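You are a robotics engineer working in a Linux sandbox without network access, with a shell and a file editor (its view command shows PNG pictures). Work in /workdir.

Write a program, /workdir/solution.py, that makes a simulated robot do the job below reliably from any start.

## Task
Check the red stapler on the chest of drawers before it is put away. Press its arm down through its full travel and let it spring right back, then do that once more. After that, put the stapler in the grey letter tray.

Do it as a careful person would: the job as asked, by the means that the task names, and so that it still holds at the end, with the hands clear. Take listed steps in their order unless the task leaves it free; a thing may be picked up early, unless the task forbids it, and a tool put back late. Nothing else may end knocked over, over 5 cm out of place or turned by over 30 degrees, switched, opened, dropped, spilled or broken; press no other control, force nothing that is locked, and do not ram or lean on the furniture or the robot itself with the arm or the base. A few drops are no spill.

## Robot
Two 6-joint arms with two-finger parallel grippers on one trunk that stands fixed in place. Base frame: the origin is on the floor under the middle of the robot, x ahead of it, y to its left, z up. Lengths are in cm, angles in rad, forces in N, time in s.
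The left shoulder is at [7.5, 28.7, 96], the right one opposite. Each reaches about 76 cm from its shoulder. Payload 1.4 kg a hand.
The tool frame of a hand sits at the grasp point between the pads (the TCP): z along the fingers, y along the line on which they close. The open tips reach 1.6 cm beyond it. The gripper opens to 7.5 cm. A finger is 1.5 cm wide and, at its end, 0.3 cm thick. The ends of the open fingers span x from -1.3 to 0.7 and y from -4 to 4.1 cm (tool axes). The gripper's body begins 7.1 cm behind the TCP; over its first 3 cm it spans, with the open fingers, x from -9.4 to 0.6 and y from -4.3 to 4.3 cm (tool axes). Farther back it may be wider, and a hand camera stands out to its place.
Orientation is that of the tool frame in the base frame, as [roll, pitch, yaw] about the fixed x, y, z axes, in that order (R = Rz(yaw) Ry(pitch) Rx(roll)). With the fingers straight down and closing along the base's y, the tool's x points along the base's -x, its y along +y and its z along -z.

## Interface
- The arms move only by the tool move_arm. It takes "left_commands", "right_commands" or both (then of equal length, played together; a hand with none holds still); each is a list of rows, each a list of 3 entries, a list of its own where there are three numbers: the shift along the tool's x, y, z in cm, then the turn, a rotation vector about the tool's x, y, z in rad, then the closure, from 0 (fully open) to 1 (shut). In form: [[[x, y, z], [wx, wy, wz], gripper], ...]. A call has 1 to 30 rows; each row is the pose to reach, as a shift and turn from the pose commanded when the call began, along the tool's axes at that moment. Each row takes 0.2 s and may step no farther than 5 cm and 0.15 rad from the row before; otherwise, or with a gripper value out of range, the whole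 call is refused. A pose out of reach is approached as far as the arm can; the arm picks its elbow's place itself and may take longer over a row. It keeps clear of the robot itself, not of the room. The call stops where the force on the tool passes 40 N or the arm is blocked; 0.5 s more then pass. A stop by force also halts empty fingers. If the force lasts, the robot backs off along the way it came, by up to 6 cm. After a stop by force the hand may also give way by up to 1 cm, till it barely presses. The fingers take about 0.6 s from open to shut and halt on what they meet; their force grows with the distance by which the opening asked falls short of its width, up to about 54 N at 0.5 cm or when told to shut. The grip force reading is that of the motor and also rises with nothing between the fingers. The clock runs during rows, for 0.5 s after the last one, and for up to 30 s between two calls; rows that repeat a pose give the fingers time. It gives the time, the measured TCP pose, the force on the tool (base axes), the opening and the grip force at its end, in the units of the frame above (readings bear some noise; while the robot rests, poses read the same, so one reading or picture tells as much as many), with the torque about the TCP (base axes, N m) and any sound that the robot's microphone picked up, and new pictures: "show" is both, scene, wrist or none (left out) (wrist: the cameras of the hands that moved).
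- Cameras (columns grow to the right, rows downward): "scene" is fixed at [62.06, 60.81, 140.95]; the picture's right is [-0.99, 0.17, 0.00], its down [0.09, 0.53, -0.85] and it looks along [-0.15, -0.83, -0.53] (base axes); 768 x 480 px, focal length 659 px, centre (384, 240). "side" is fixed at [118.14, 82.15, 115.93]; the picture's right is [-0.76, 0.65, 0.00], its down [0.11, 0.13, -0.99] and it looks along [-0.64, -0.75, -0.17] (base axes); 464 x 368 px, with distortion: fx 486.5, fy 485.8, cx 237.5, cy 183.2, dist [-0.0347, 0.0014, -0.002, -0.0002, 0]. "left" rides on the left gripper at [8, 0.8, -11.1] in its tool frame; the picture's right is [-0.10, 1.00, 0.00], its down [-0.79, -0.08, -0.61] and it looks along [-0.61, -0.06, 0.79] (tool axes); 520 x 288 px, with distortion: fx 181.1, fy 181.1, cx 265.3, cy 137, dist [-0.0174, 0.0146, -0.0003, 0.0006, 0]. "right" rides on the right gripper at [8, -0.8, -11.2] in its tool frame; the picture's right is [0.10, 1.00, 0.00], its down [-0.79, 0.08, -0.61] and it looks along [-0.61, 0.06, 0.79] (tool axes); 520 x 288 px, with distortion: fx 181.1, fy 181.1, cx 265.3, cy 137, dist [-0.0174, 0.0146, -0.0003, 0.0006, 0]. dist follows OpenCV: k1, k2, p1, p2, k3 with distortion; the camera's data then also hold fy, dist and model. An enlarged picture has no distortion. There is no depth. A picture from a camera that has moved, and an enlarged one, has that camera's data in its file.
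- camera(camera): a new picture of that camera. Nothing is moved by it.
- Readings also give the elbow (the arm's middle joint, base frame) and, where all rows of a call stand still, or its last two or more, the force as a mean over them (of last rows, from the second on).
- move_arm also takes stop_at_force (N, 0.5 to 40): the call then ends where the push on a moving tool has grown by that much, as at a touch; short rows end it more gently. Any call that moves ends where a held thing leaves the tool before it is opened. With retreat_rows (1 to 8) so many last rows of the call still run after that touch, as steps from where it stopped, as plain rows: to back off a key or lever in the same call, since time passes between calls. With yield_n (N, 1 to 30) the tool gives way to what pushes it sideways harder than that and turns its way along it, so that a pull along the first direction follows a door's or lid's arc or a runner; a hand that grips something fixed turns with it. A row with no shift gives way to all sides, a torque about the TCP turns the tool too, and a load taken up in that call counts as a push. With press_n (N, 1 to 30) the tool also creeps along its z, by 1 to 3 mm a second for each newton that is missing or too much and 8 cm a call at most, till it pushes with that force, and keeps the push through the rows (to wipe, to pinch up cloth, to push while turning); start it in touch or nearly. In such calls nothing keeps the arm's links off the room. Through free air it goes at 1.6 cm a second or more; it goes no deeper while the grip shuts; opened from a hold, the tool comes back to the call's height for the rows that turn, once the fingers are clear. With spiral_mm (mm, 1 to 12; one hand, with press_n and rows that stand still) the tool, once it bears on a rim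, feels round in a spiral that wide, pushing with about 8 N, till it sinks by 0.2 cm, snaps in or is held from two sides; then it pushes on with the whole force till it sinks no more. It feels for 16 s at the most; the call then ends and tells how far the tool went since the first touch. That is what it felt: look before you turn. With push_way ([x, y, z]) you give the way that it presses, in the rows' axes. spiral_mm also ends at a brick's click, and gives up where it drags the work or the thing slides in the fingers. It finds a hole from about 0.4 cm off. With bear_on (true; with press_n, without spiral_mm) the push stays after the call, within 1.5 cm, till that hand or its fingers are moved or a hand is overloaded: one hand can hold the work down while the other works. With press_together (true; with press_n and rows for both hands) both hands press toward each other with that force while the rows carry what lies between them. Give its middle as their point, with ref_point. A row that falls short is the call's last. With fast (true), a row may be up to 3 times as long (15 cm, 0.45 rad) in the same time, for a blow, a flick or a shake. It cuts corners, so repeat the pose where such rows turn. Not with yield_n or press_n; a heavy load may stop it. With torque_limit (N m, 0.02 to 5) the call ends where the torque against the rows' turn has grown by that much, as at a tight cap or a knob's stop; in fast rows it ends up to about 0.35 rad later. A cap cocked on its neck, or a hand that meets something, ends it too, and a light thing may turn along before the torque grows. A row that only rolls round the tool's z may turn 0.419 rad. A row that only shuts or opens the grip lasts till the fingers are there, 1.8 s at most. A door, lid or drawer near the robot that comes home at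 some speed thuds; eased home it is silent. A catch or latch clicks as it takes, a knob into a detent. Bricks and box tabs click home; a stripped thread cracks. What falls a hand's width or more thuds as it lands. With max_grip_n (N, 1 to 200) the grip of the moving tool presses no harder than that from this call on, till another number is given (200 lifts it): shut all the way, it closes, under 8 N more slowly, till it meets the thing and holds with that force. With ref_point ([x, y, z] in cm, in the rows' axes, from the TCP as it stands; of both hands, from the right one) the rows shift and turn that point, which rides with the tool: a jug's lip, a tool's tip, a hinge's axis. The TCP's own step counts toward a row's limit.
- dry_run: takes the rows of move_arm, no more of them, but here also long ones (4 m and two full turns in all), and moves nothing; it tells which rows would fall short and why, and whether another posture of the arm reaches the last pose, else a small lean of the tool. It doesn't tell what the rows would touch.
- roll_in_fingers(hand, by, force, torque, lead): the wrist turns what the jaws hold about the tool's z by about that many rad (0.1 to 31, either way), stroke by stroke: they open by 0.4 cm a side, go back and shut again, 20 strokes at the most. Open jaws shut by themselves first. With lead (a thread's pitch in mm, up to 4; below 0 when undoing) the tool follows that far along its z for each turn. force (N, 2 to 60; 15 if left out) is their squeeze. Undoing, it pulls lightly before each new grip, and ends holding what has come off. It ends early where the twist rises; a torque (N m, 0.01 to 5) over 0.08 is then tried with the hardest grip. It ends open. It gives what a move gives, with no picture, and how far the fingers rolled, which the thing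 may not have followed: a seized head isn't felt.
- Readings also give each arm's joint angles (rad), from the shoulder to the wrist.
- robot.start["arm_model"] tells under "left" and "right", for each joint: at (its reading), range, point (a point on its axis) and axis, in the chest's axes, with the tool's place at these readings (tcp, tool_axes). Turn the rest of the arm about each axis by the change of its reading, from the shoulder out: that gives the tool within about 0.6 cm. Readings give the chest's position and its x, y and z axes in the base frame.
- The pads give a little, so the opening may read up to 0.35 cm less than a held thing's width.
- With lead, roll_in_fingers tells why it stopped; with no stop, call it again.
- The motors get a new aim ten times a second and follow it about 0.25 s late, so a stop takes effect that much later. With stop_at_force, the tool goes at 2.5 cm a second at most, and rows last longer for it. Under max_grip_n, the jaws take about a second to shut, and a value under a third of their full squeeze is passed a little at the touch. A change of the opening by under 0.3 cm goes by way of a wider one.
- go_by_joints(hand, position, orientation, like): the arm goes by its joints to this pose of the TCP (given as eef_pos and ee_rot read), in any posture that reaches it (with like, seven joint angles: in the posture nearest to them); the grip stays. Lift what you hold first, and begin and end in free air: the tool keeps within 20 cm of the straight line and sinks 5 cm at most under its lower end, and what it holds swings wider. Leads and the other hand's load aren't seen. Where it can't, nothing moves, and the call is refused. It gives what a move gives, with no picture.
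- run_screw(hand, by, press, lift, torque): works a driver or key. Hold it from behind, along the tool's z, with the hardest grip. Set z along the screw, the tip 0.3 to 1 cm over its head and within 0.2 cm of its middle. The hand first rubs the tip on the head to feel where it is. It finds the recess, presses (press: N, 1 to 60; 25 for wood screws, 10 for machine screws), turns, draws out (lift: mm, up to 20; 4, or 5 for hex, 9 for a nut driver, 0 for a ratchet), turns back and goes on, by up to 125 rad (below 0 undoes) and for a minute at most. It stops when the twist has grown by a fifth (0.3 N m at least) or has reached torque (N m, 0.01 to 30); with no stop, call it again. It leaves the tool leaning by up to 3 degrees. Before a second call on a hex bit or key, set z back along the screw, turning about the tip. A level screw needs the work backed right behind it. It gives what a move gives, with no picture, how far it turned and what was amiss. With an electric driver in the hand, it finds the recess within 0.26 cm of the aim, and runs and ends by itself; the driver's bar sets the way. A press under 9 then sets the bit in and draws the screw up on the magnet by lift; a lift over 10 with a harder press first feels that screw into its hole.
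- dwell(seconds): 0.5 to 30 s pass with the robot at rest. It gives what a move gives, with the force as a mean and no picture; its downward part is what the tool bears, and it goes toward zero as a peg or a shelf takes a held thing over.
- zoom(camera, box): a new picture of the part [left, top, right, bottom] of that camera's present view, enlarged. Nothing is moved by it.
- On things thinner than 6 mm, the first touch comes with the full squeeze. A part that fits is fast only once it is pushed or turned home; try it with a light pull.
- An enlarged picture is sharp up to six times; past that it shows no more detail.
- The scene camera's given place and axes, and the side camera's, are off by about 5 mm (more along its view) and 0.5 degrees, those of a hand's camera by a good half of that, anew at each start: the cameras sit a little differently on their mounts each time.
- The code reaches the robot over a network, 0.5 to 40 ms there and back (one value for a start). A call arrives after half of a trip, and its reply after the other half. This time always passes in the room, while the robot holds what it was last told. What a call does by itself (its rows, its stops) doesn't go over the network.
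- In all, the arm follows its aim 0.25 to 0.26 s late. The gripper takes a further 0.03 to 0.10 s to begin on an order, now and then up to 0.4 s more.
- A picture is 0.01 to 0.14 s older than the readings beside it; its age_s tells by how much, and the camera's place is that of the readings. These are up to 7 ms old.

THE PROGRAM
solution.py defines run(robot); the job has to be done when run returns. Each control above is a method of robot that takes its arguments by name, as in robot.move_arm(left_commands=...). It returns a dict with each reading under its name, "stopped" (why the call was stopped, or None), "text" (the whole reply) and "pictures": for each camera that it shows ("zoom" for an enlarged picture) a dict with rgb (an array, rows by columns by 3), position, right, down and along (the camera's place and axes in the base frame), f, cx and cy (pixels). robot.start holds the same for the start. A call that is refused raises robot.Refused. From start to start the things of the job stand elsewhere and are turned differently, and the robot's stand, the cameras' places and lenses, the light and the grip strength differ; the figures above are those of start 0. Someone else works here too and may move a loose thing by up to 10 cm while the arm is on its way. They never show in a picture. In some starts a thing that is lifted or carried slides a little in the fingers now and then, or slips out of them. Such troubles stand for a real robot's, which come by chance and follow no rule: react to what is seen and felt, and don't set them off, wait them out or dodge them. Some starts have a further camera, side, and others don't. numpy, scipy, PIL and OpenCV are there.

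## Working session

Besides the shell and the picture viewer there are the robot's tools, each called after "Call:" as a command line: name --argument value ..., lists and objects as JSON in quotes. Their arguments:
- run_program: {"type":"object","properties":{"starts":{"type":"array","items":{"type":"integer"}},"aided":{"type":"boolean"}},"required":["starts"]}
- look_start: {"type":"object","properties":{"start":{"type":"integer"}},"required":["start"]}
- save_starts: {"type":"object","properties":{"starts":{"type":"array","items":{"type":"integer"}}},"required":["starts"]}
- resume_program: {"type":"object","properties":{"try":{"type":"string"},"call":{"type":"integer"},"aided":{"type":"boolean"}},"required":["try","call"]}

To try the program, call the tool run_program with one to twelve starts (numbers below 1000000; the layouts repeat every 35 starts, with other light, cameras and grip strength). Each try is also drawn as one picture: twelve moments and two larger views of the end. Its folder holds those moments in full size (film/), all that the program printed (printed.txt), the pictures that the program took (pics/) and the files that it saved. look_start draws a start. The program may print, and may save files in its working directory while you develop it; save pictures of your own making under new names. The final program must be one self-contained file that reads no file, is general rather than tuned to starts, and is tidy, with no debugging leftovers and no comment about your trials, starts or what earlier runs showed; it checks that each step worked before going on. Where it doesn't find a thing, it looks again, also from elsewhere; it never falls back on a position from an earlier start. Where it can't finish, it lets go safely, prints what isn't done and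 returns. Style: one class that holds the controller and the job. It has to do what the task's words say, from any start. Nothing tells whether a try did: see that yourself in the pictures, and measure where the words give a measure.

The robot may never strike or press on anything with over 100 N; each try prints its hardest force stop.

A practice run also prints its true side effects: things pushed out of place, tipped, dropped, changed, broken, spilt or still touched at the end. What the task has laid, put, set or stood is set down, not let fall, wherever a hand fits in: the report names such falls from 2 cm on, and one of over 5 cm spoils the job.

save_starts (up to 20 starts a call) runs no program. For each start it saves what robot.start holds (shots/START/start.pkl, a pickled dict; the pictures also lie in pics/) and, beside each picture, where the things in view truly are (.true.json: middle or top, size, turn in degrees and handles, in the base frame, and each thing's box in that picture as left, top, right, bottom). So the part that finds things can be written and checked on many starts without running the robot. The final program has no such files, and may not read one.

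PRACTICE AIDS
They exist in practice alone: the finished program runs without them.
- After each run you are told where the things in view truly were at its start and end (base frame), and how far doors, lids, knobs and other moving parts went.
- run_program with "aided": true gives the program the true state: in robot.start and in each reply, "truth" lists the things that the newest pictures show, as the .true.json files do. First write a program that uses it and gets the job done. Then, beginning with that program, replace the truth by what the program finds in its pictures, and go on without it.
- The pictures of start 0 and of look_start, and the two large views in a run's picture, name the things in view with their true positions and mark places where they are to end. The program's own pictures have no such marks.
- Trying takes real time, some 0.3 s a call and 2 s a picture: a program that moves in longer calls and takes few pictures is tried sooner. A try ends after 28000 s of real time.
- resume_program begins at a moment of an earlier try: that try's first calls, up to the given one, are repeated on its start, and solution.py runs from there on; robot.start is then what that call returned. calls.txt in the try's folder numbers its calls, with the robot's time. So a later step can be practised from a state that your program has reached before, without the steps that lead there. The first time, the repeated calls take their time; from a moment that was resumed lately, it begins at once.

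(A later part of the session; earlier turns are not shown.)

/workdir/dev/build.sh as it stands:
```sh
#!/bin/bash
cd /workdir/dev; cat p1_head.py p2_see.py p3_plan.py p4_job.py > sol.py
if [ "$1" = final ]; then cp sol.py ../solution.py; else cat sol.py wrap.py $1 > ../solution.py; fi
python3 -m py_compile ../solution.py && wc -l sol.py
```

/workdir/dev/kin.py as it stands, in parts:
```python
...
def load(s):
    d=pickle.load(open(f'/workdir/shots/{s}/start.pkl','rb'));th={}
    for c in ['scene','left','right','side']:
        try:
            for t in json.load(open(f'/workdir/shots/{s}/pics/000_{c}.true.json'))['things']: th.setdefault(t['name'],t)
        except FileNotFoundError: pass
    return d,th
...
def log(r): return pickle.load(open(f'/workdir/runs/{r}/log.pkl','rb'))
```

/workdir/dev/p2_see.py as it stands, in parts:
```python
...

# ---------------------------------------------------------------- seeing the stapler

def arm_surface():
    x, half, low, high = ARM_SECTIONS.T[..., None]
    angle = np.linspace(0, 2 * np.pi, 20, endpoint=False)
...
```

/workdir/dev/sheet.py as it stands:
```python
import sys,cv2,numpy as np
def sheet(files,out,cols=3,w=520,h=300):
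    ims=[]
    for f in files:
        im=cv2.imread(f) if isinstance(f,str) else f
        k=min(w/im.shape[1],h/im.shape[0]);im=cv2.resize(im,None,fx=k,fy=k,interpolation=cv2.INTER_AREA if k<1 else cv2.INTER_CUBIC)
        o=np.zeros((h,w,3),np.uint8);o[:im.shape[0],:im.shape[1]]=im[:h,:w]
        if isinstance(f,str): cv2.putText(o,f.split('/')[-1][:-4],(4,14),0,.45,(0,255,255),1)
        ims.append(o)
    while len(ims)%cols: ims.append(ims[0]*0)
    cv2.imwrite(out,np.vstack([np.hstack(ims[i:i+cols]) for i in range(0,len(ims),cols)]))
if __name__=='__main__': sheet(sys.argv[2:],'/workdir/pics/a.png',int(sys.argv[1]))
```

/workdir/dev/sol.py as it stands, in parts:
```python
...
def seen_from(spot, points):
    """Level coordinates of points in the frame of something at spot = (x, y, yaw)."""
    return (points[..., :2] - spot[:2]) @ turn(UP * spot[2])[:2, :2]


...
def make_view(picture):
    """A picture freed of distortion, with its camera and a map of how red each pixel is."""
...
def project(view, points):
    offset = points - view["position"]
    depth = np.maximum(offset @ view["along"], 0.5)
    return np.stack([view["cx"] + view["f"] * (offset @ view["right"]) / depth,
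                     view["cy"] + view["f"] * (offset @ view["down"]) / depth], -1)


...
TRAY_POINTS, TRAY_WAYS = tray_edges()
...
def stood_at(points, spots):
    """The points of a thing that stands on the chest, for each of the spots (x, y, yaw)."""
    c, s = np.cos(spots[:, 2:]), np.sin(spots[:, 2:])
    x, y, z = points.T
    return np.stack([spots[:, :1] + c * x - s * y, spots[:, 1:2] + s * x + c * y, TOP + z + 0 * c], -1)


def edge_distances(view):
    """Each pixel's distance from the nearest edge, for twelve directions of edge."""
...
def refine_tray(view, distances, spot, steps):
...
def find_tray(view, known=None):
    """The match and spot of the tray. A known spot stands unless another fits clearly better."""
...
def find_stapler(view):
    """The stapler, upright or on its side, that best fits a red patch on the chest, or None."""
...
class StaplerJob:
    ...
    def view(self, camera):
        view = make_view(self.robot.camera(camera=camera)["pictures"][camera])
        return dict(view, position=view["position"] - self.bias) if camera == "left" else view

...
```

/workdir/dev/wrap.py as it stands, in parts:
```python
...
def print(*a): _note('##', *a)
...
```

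View /workdir/pics/b.png

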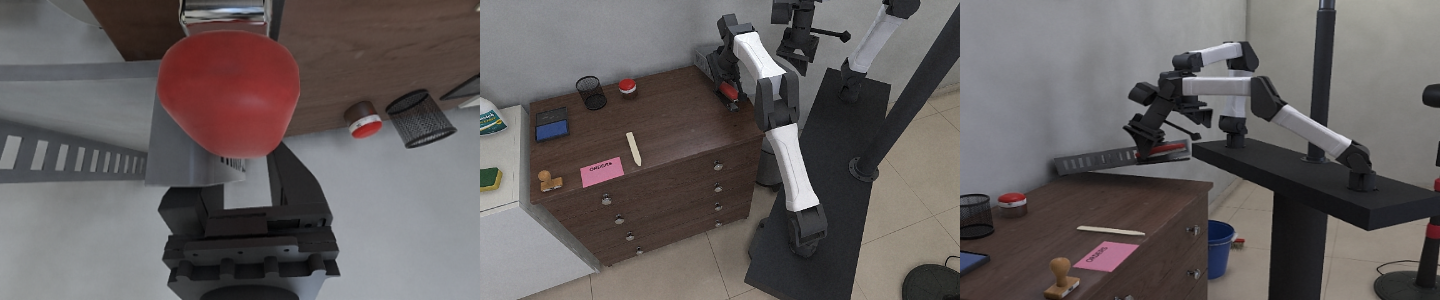

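```bash
cd /workdir/dev && cat > ttray2.py <<'EOF'
from kin import *
from sol import *
from multiprocessing import Pool
np.set_printoptions(precision=1,suppress=True,linewidth=200)
def one(s):
    d,th=load(s);t=th['letter tray'];T=np.r_[t['centre'][:2],np.radians(t['yaw'])];out=[]
    for c in ('scene','side'):
        if c not in d['pictures']:continue
        v=make_view(d['pictures'][c]);m,spot=find_tray(v);st=find_stapler(v)
        off=st['place'][:2]-th['stapler']['centre'][:2] if st else np.zeros(2)
        out.append((s,c,round(m,2),seen_from(T,spot[:2]),seen_from(T,spot[:2]-off),round(np.degrees((spot[2]-T[2]+np.pi/2)%(2*np.pi)-np.pi/2)),st is not None))
    return out
if __name__=='__main__':
    import sys,os
    S=sorted(int(x) for x in os.listdir('/workdir/shots'))
    R=[o for r in Pool(8).map(one,S) for o in r]
    for c in('scene','side'):
        E=np.array([o[4] for o in R if o[1]==c and o[6]]);print(c,len(E),'mean',E.mean(0),'rms',np.sqrt((E**2).mean(0)),'flips',sum(abs(o[5])>90 for o in R if o[1]==c),'min match',min(o[2] for o in R if o[1]==c))
    for o in R:
        if np.abs(o[4]).max()>1.3 or abs(o[5])>5:print(*o)
EOF
nproc; time python3 ttray2.py; python3 - <<'EOF'
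from kin import *
from sol import *
ims=[]
for s in (16,30):
    d,th=load(s);v=make_view(d['pictures']['scene']);m,spot=find_tray(v);im=d['pictures']['scene']['rgb'][...,::-1].copy()
    for p in project(v,stood_at(TRAY_POINTS,spot[None]))[0]:cv2.circle(im,tuple(p.round().astype(int)),2,(0,255,0),-1)
    ims.append(im)
cv2.imwrite('/workdir/pics/b.png',np.hstack(ims))
EOF
```

```text
2
scene 35 mean [-0.1  0.1] rms [0.4 0.4] flips 4 min match 0.72
side 34 mean [-0.1 -0.1] rms [0.6 0.6] flips 0 min match 0.6
1 scene 0.87 [-0.8  0.9] [-0.1 -0.1] 180 True
21 scene 0.83 [1.5 0.8] [ 0.4 -0.2] 180 True
22 scene 0.86 [-0.2 -0.3] [ 0.1 -0.2] 181 True
26 side 0.6 [0.6 0.5] [-1.9 -2.6] 0 True
32 scene 0.83 [-0.2  0.2] [ 0.  -0.2] 181 True
real	0m45.046s
user	1m21.866s
sys	0m0.822s
```

View /workdir/pics/b.png

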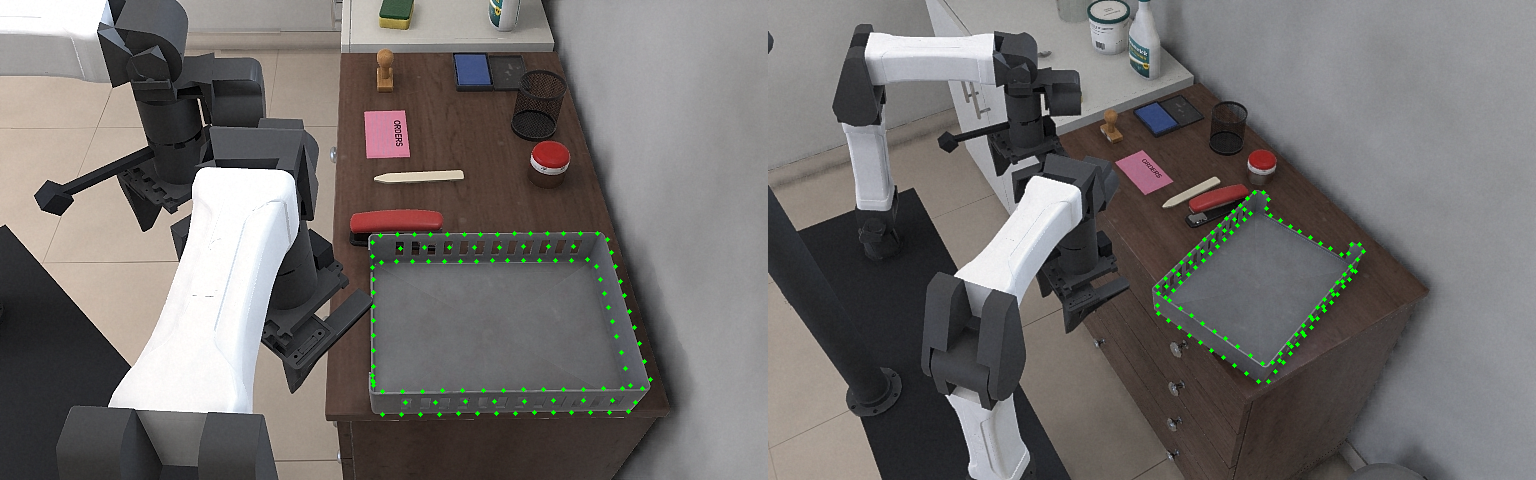

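```bash
cd /workdir/dev && python3 - <<'EOF'
from kin import *
from sol import *
import time
np.set_printoptions(precision=2,suppress=True,linewidth=200)
L=log('009_start16');ims=[]
for n,(name,kw,rep) in enumerate(L):
    if (name=='camera' and kw['camera']=='scene') or n==0:
        v=make_view(rep['pictures']['scene']);t=time.time();m,spot=find_tray(v);t=time.time()-t;D=edge_distances(v)
        way=np.r_[-np.sin(spot[2]),np.cos(spot[2]),0]
        print(n,round(t,2),round(m,2),spot,np.array([refine_tray(v,D,spot+k*way,(0.25,))[0] for k in range(-7,8)]))
        im=rep['pictures']['scene']['rgb'][...,::-1].copy();im[(D.min(-1)==0)]=(255,255,0)
        for p in project(v,stood_at(TRAY_POINTS,spot[None]))[0]:cv2.circle(im,tuple(p.round().astype(int)),2,(0,0,255),-1)
        ims.append(cv2.resize(im[180:450,300:700],None,fx=1.6,fy=1.6))
cv2.imwrite('/workdir/pics/b.png',np.hstack([ims[1],ims[-1]]))
EOF
```

```text
0 1.0 0.8 [ 55.75 -17.     3.93] [0.53 0.59 0.62 0.61 0.61 0.63 0.77 0.8  0.76 0.7  0.7  0.66 0.67 0.68 0.55]
1 0.63 0.79 [ 55.75 -17.     3.94] [0.54 0.61 0.6  0.6  0.6  0.59 0.76 0.79 0.75 0.71 0.71 0.68 0.68 0.68 0.56]
9 0.64 0.7 [ 58.75 -20.     3.92] [0.57 0.62 0.64 0.64 0.64 0.69 0.69 0.7  0.7  0.63 0.56 0.56 0.53 0.43 0.42]
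26 0.65 0.71 [ 57.5  -18.75   3.93] [0.53 0.57 0.57 0.63 0.64 0.66 0.69 0.71 0.69 0.7  0.7  0.6  0.56 0.55 0.53]
30 0.63 0.7 [ 59.5  -20.75   3.94] [0.61 0.63 0.63 0.66 0.7  0.7  0.68 0.7  0.62 0.56 0.57 0.54 0.41 0.43 0.4 ]
```

View /workdir/pics/b.png

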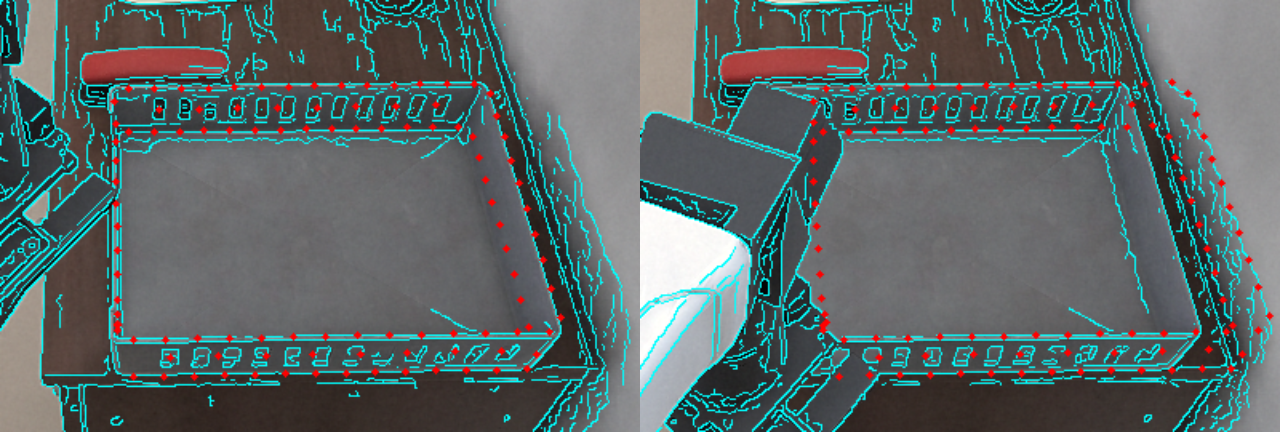

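```bash
cd /workdir/dev && python3 - <<'EOF'
s=open('p2_see.py').read()
s=s.replace('''

# ---------------------------------------------------------------- seeing the stapler
''','''

def tray_unchanged(before, now, spot):
    """The share of the tray's sharpest marks in an earlier view that a later view shows in place."""
    greys = [np.log(view["rgb"].mean(-1) + 20) for view in (before, now)]
    outline = cv2.convexHull(project(before, stood_at(TRAY_POINTS, spot[None]))[0].astype(np.int32))
    region = cv2.fillConvexPoly(np.zeros(greys[0].shape, np.uint8), outline, 1)
    marks = cv2.goodFeaturesToTrack(greys[0], 60, 0.01, 5, mask=region)[:, 0].tolist()
    patches = [[cv2.getRectSubPix(grey, (9, 9), mark) for grey in greys] for mark in marks]
    return np.mean([cv2.matchTemplate(*pair, cv2.TM_CCOEFF_NORMED)[0, 0] > 0.88 for pair in patches])


# ---------------------------------------------------------------- seeing the stapler
''')
open('p2_see.py','w').write(s)
EOF
./build.sh; python3 - <<'EOF'
from kin import *
from sol import *
import os
for r in sorted(os.listdir('/workdir/runs')):
    if r[:3] not in('007','009'):continue
    L=log(r);o=r
    for c in('scene','side'):
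        V=[make_view(rep['pictures'][c]) for name,kw,rep in L if name=='camera' and kw['camera']==c]
        if len(V)>2:
            m,spot=find_tray(V[0]);o+=f' {c} '+' '.join(f'{tray_unchanged(V[0],v,spot):.2f}' for v in V[1:9])
    print(o)
EOF
```

```text
901 sol.py
007_start0 scene 1.00 0.80 side 1.00 0.92
007_start14 scene 0.98 0.97 0.73 0.85 0.82 side 0.70 0.67 0.57 0.72 0.73
007_start22
007_start25 scene 0.40 0.33 0.30 0.02 0.02 side 0.70 0.57 0.65 0.07 0.07
007_start8 scene 0.83 0.85 0.82 0.00 0.00 side 0.88 0.85 0.67 0.13 0.13
009_start0 scene 1.00 0.80 0.77 0.82 0.73 1.00 side 1.00 0.92 0.83 0.83 0.63 0.72
009_start11 scene 0.45 0.43 0.58 0.38 0.90 side 0.88 0.80 0.85 0.62 0.75
009_start16 scene 0.70 0.70 0.72 side 0.88 0.88 1.00
009_start2 scene 0.42 0.53 0.67 0.67 0.00 side 0.92 0.87 0.77 0.57 0.10
009_start22 scene 0.63 0.53 0.62 0.85 1.00 side 0.72 0.73 0.67 0.63 0.82
009_start25 scene 0.42 0.80 0.27 0.27 0.00 0.00 0.02 0.00 side 0.72 0.83 0.60 0.45 0.00 0.00 0.00 0.00
009_start4 scene 0.58 0.55 1.00 0.63 0.47 0.52 0.85 side 0.45 0.32 0.53 0.32 0.40 0.40 0.40
009_start6 scene 0.52 0.55 0.62 0.72 1.00 side 0.82 0.80 0.70 0.60 0.75
```

Call:
save_starts --starts '[35,36,37,38,39,40,41,42,43,44,45,46,47,48,49,50,51,52,53,54]'

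```text
shots/35: start.pkl, pics/000_scene.true.json, pics/000_right.true.json, pics/000_left.true.json, pics/000_side.true.json
shots/36: start.pkl, pics/000_scene.true.json, pics/000_right.true.json, pics/000_left.true.json, pics/000_side.true.json
shots/37: start.pkl, pics/000_scene.true.json, pics/000_right.true.json, pics/000_left.true.json, pics/000_side.true.json
shots/38: start.pkl, pics/000_scene.true.json, pics/000_right.true.json, pics/000_left.true.json, pics/000_side.true.json
shots/39: start.pkl, pics/000_scene.true.json, pics/000_right.true.json, pics/000_left.true.json, pics/000_side.true.json
shots/40: start.pkl, pics/000_scene.true.json, pics/000_right.true.json, pics/000_left.true.json, pics/000_side.true.json
shots/41: start.pkl, pics/000_scene.true.json, pics/000_right.true.json, pics/000_left.true.json, pics/000_side.true.json
shots/42: start.pkl, pics/000_scene.true.json, pics/000_right.true.json, pics/000_left.true.json, pics/000_side.true.json
shots/43: start.pkl, pics/000_scene.true.json, pics/000_right.true.json, pics/000_left.true.json, pics/000_side.true.json
shots/44: start.pkl, pics/000_scene.true.json, pics/000_right.true.json, pics/000_left.true.json, pics/000_side.true.json
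shots/45: start.pkl, pics/000_scene.true.json, pics/000_right.true.json, pics/000_left.true.json, pics/000_side.true.json
shots/46: start.pkl, pics/000_scene.true.json, pics/000_right.true.json, pics/000_left.true.json, pics/000_side.true.json
shots/47: start.pkl, pics/000_scene.true.json, pics/000_right.true.json, pics/000_left.true.json, pics/000_side.true.json
shots/48: start.pkl, pics/000_scene.true.json, pics/000_right.true.json, pics/000_left.true.json, pics/000_side.true.json
shots/49: start.pkl, pics/000_scene.true.json, pics/000_right.true.json, pics/000_left.true.json, pics/000_side.true.json
shots/50: start.pkl, pics/000_scene.true.json, pics/000_right.true.json, pics/000_left.true.json, pics/000_side.true.json
shots/51: start.pkl, pics/000_scene.true.json, pics/000_right.true.json, pics/000_left.true.json, pics/000_side.true.json
shots/52: start.pkl, pics/000_scene.true.json, pics/000_right.true.json, pics/000_left.true.json, pics/000_side.true.json
shots/53: start.pkl, pics/000_scene.true.json, pics/000_right.true.json, pics/000_left.true.json, pics/000_side.true.json
shots/54: start.pkl, pics/000_scene.true.json, pics/000_right.true.json, pics/000_left.true.json, pics/000_side.true.json
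```

Call:
save_starts --starts '[55,56,57,58,59,60,61,62,63,64,65,66,67,68,69,86,121,81,95,100]'

```text
shots/55: start.pkl, pics/000_scene.true.json, pics/000_right.true.json, pics/000_left.true.json, pics/000_side.true.json
shots/56: start.pkl, pics/000_scene.true.json, pics/000_right.true.json, pics/000_left.true.json, pics/000_side.true.json
shots/57: start.pkl, pics/000_scene.true.json, pics/000_right.true.json, pics/000_left.true.json, pics/000_side.true.json
shots/58: start.pkl, pics/000_scene.true.json, pics/000_right.true.json, pics/000_left.true.json, pics/000_side.true.json
shots/59: start.pkl, pics/000_scene.true.json, pics/000_right.true.json, pics/000_left.true.json, pics/000_side.true.json
shots/60: start.pkl, pics/000_scene.true.json, pics/000_right.true.json, pics/000_left.true.json, pics/000_side.true.json
shots/61: start.pkl, pics/000_scene.true.json, pics/000_right.true.json, pics/000_left.true.json, pics/000_side.true.json
shots/62: start.pkl, pics/000_scene.true.json, pics/000_right.true.json, pics/000_left.true.json, pics/000_side.true.json
shots/63: start.pkl, pics/000_scene.true.json, pics/000_right.true.json, pics/000_left.true.json, pics/000_side.true.json
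shots/64: start.pkl, pics/000_scene.true.json, pics/000_right.true.json, pics/000_left.true.json, pics/000_side.true.json
shots/65: start.pkl, pics/000_scene.true.json, pics/000_right.true.json, pics/000_left.true.json, pics/000_side.true.json
shots/66: start.pkl, pics/000_scene.true.json, pics/000_right.true.json, pics/000_left.true.json, pics/000_side.true.json
shots/67: start.pkl, pics/000_scene.true.json, pics/000_right.true.json, pics/000_left.true.json, pics/000_side.true.json
shots/68: start.pkl, pics/000_scene.true.json, pics/000_right.true.json, pics/000_left.true.json, pics/000_side.true.json
shots/69: start.pkl, pics/000_scene.true.json, pics/000_right.true.json, pics/000_left.true.json, pics/000_side.true.json
shots/86: start.pkl, pics/000_scene.true.json, pics/000_right.true.json, pics/000_left.true.json, pics/000_side.true.json
shots/121: start.pkl, pics/000_scene.true.json, pics/000_right.true.json, pics/000_left.true.json, pics/000_side.true.json
shots/81: start.pkl, pics/000_scene.true.json, pics/000_right.true.json, pics/000_left.true.json, pics/000_side.true.json
shots/95: start.pkl, pics/000_scene.true.json, pics/000_right.true.json, pics/000_left.true.json, pics/000_side.true.json
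shots/100: start.pkl, pics/000_scene.true.json, pics/000_right.true.json, pics/000_left.true.json, pics/000_side.true.json
```

```bash
cd /workdir/dev && sed -i "s/for x in os.listdir('\/workdir\/shots'))/for x in os.listdir('\/workdir\/shots') if int(x)>=int(sys.argv[1]))/; s/or abs(o\[5\])>5:/or abs((o[5]+90)%180-90)>3 or (not o[6] and o[1]=='scene'):/" ttray2.py && python3 ttray2.py 35; python3 - <<'EOF'
from kin import *
for s in (16,51,86,121,11,46,81,0,35,30,65,100):
    d,th=load(s);print(s,{c:np.round(d['pictures'][c]['position']).tolist() for c in ('scene','side') if c in d['pictures']},th['stapler']['centre'])
EOF
```

```text
scene 40 mean [-0.1  0. ] rms [0.4 0.4] flips 2 min match 0.48
side 38 mean [-0.1 -0.1] rms [0.7 0.5] flips 2 min match 0.52
44 side 0.75 [-1.9 -0.6] [-1.7 -0.5] 0 True
48 scene 0.48 [-0.3 -0.4] [ 0.1 -1.8] 1 True
59 side 0.65 [ 3.9 -0.4] [ 1.6 -0. ] 180 True
60 side 0.81 [-0.5 -1.8] [-0.6 -1.4] -1 True
64 side 0.76 [ 0.6 -0.4] [-1.4 -0.5] 1 True
81 side 0.72 [-1.1  0.2] [1.5 0.6] 0 True
16 {'scene': [8.0, -42.0, 159.0], 'side': [89.0, 59.0, 110.0]} [58.3, 2.8, 81.6]
51 {'scene': [88.0, 47.0, 141.0], 'side': [15.0, 59.0, 127.0]} [58.3, 2.8, 81.6]
86 {'scene': [109.0, 71.0, 155.0], 'side': [58.0, 69.0, 116.0]} [58.3, 2.8, 81.6]
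121 {'scene': [100.0, 32.0, 142.0], 'side': [44.0, 66.0, 123.0]} [58.3, 2.8, 81.6]
11 {'scene': [19.0, 57.0, 165.0], 'side': [114.0, 47.0, 118.0]} [66.4, 0.2, 81.6]
46 {'scene': [105.0, 63.0, 168.0], 'side': [29.0, 67.0, 119.0]} [66.4, 0.2, 81.6]
81 {'scene': [90.0, 38.0, 148.0], 'side': [9.0, -67.0, 125.0]} [66.4, 0.2, 81.6]
0 {'scene': [62.0, 61.0, 141.0], 'side': [118.0, 82.0, 116.0]} [65.9, 1.4, 81.6]
35 {'scene': [21.0, 61.0, 136.0], 'side': [102.0, 39.0, 129.0]} [65.9, 1.4, 81.6]
30 {'scene': [7.0, -68.0, 184.0], 'side': [43.0, 72.0, 115.0]} [70.3, 8.1, 81.6]
65 {'scene': [27.0, -66.0, 146.0], 'side': [36.0, 96.0, 118.0]} [70.3, 8.1, 81.6]
100 {'scene': [29.0, -51.0, 160.0], 'side': [83.0, 66.0, 118.0]} [70.3, 8.1, 81.6]
```

```bash
cd /workdir/dev && python3 sheet.py 2 ../shots/48/pics/000_scene.png ../shots/59/pics/000_side.png
```

```text
(no output)
```

View /workdir/pics/a.png

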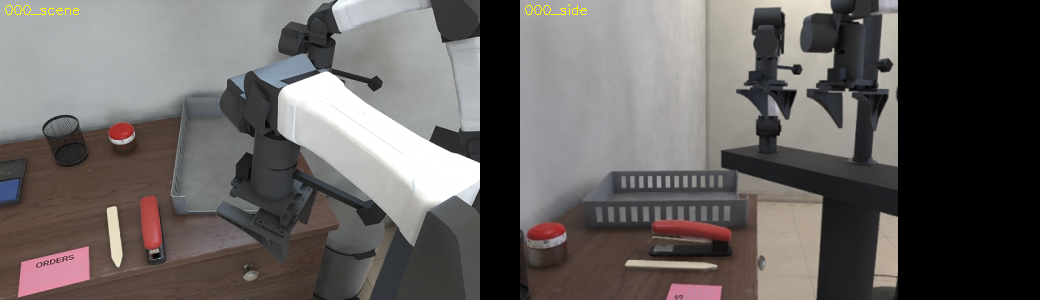

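```bash
cd /workdir/dev && for s in 22 4 2; do grep -A22 "set_opening<grip" ../runs/009_start$s/trace.txt | grep -vE "^[0-9]+ (zoom|camera)|tray|still_held" | sed "s/!! None \['stops so far: [0-9]*'\]//" | cut -c1-150; echo; done; python3 - <<'EOF'
from kin import *
import cv2
ims=[]
for s in (22,4,2):
    L=log(f'009_start{s}');ims.append(np.hstack([rep['pictures']['left']['rgb'][:200,90:430] for name,kw,rep in L if name=='camera' and 'still_held' in kw['who']][:4]))
cv2.imwrite('/workdir/pics/b.png',np.vstack(ims)[...,::-1])
EOF
```

```text
34 53.7 set_opening<grip [67.85  2.95 84.67] e [ 0.69 -0.13  1.56] E0.0 Fz 2.1 w 3.54 T[69.3, 1.4, 81.7] y153.0 t2 z80.0 a0.0
   hand [70.02  1.81 83.82] d[ 0.1  -0.09 -0.38] [ 1.6  8.9 -3.3] c11 e0.83 f0.95 v0.57
   > grip True [ 0.2  -0.01  0.  ]
36 57.4 lift_clear<carry [66.11  3.6  95.23] e [ 0.37 -0.1  -0.94] E-2.3 Fz -3.6 w 3.52 T[67.4, 2.0, 91.9] y152.0 t3 z89.9 a-0.0
   hand [68.35  2.41 94.34] d[ 0.13 -0.05  0.09] [ 0.5 -2.1  0.4] c10 e0.83 f0.95 v0.60
38 60.8 carry [52.47 -9.48 95.44] e [ 0.08  0.27 -0.73] E-2.3 Fz -0.6 w 3.5 T[53.5, -11.3, 91.6] y139.0 t7 z89.1 a-0.0
   hand [ 54.45 -11.1   93.94] d[ 0.07 -0.01 -0.52] [-0.5  2.7 -0.7] c11 e0.83 f0.95 v0.59
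42 64.4 carry [52.38 -9.63 88.39] e [-0.01  0.12  0.98] E-2.3 Fz 0.5 w 3.5 T[53.5, -11.7, 84.8] y139.0 t4 z82.8 a-0.0
   hand [ 54.41 -11.34  86.94] d[-0.02 -0.02 -0.13] [ 0.2  1.7 -0.3] c12 e0.81 f0.95 v0.57

49 76.1 set_opening<grip [66.16  1.07 85.44] e [ 0.73 -0.08  1.95] E0.0 Fz 3.8 w 3.55 T[64.4, -0.1, 81.6] y135.0 t2 z80.0 a0.2 
   hand [66.41  0.5  83.8 ] d[ 0.99 -0.65 -0.4 ] [-4.5 12.1 -2.7] c13 e0.82 f0.95 v0.67
   > grip True [0.25 0.26 0.  ]
51 79.9 lift_clear<carry [64.49  1.7  95.94] e [ 0.25  0.01 -1.  ] E-2.3 Fz -0.9 w 3.55 T[62.3, 0.8, 91.6] y135.0 t3 z89.6 a-0.0 
   hand [64.95  1.09 94.19] d[ 0.29 -0.07 -0.09] [-0.4 -1.4  1.4] c10 e0.82 f0.97 v0.68
53 83.2 carry [ 51.8  -10.37  96.33] e [ 0.06  0.12 -0.61] E-2.3 Fz -4.2 w 3.55 T[49.8, -11.9, 92.2] y133.0 t3 z90.1 a-0.0 
   hand [ 52.29 -11.01  94.52] d[ 0.06 -0.07 -0.04] [ 0.7 -0.3  0.1] c11 e0.81 f0.96 v0.68
57 86.8 carry [ 51.52 -10.32  88.78] e [-0.22  0.17  0.89] E-2.3 Fz -0.7 w 3.55 T[49.5, -11.9, 84.7] y134.0 t2 z82.9 a-0.0 
   hand [ 52.   -10.93  87.03] d[-0.04  0.06  0.04] [0.  0.3 0.1] c12 e0.76 f0.95 v0.68

32 43.8 set_opening<grip [54.75  4.32 84.42] e [0.24 0.1  0.73] E0.0 Fz 1.9 w 3.54 T[55.7, 3.5, 81.6] y-41.0 t1 z80.0 a0.3
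   hand [55.7   3.43 83.93] d[-0.02 -0.05 -0.27] [ 0.8 -8.6  1.1] c9 e0.86 f0.96 v0.65
   > grip True [0.16 0.07 0.  ]
34 47.5 lift_clear<carry [54.    4.7  95.91] e [ 0.34  0.05 -0.01] E-2.3 Fz -3.1 w 3.52 T[54.4, 4.0, 92.6] y-41.0 t4 z90.5 a-0.0
   hand [55.09  3.61 95.14] d[ 0.14 -0.21 -0.27] [-0.3 -2.8 -1.2] c9 e0.85 f0.95 v0.63
36 50.9 carry [ 42.76 -10.22  96.19] e [0.08 0.54 0.27] E-2.3 Fz -1.1 w 3.52 T[42.9, -11.4, 92.6] y-70.0 t7 z90.0 a-0.0
   hand [ 43.22 -11.78  95.1 ] d[ 0.02 -0.06 -0.37] [ 2.4 -4.6  1.6] c12 e0.71 f0.95 v0.58
40 54.6 carry [ 45.39 -12.12  87.62] e [-0.4   0.34  0.44] E-2.3 Fz -0.6 w 3.52 T[45.8, -13.4, 84.4] y-55.0 t2 z82.5 a-0.0
   hand [ 46.33 -13.55  86.75] d[0.03 0.03 0.06] [-1.  -0.  -0.6] c14 e0.73 f0.95 v0.58
```

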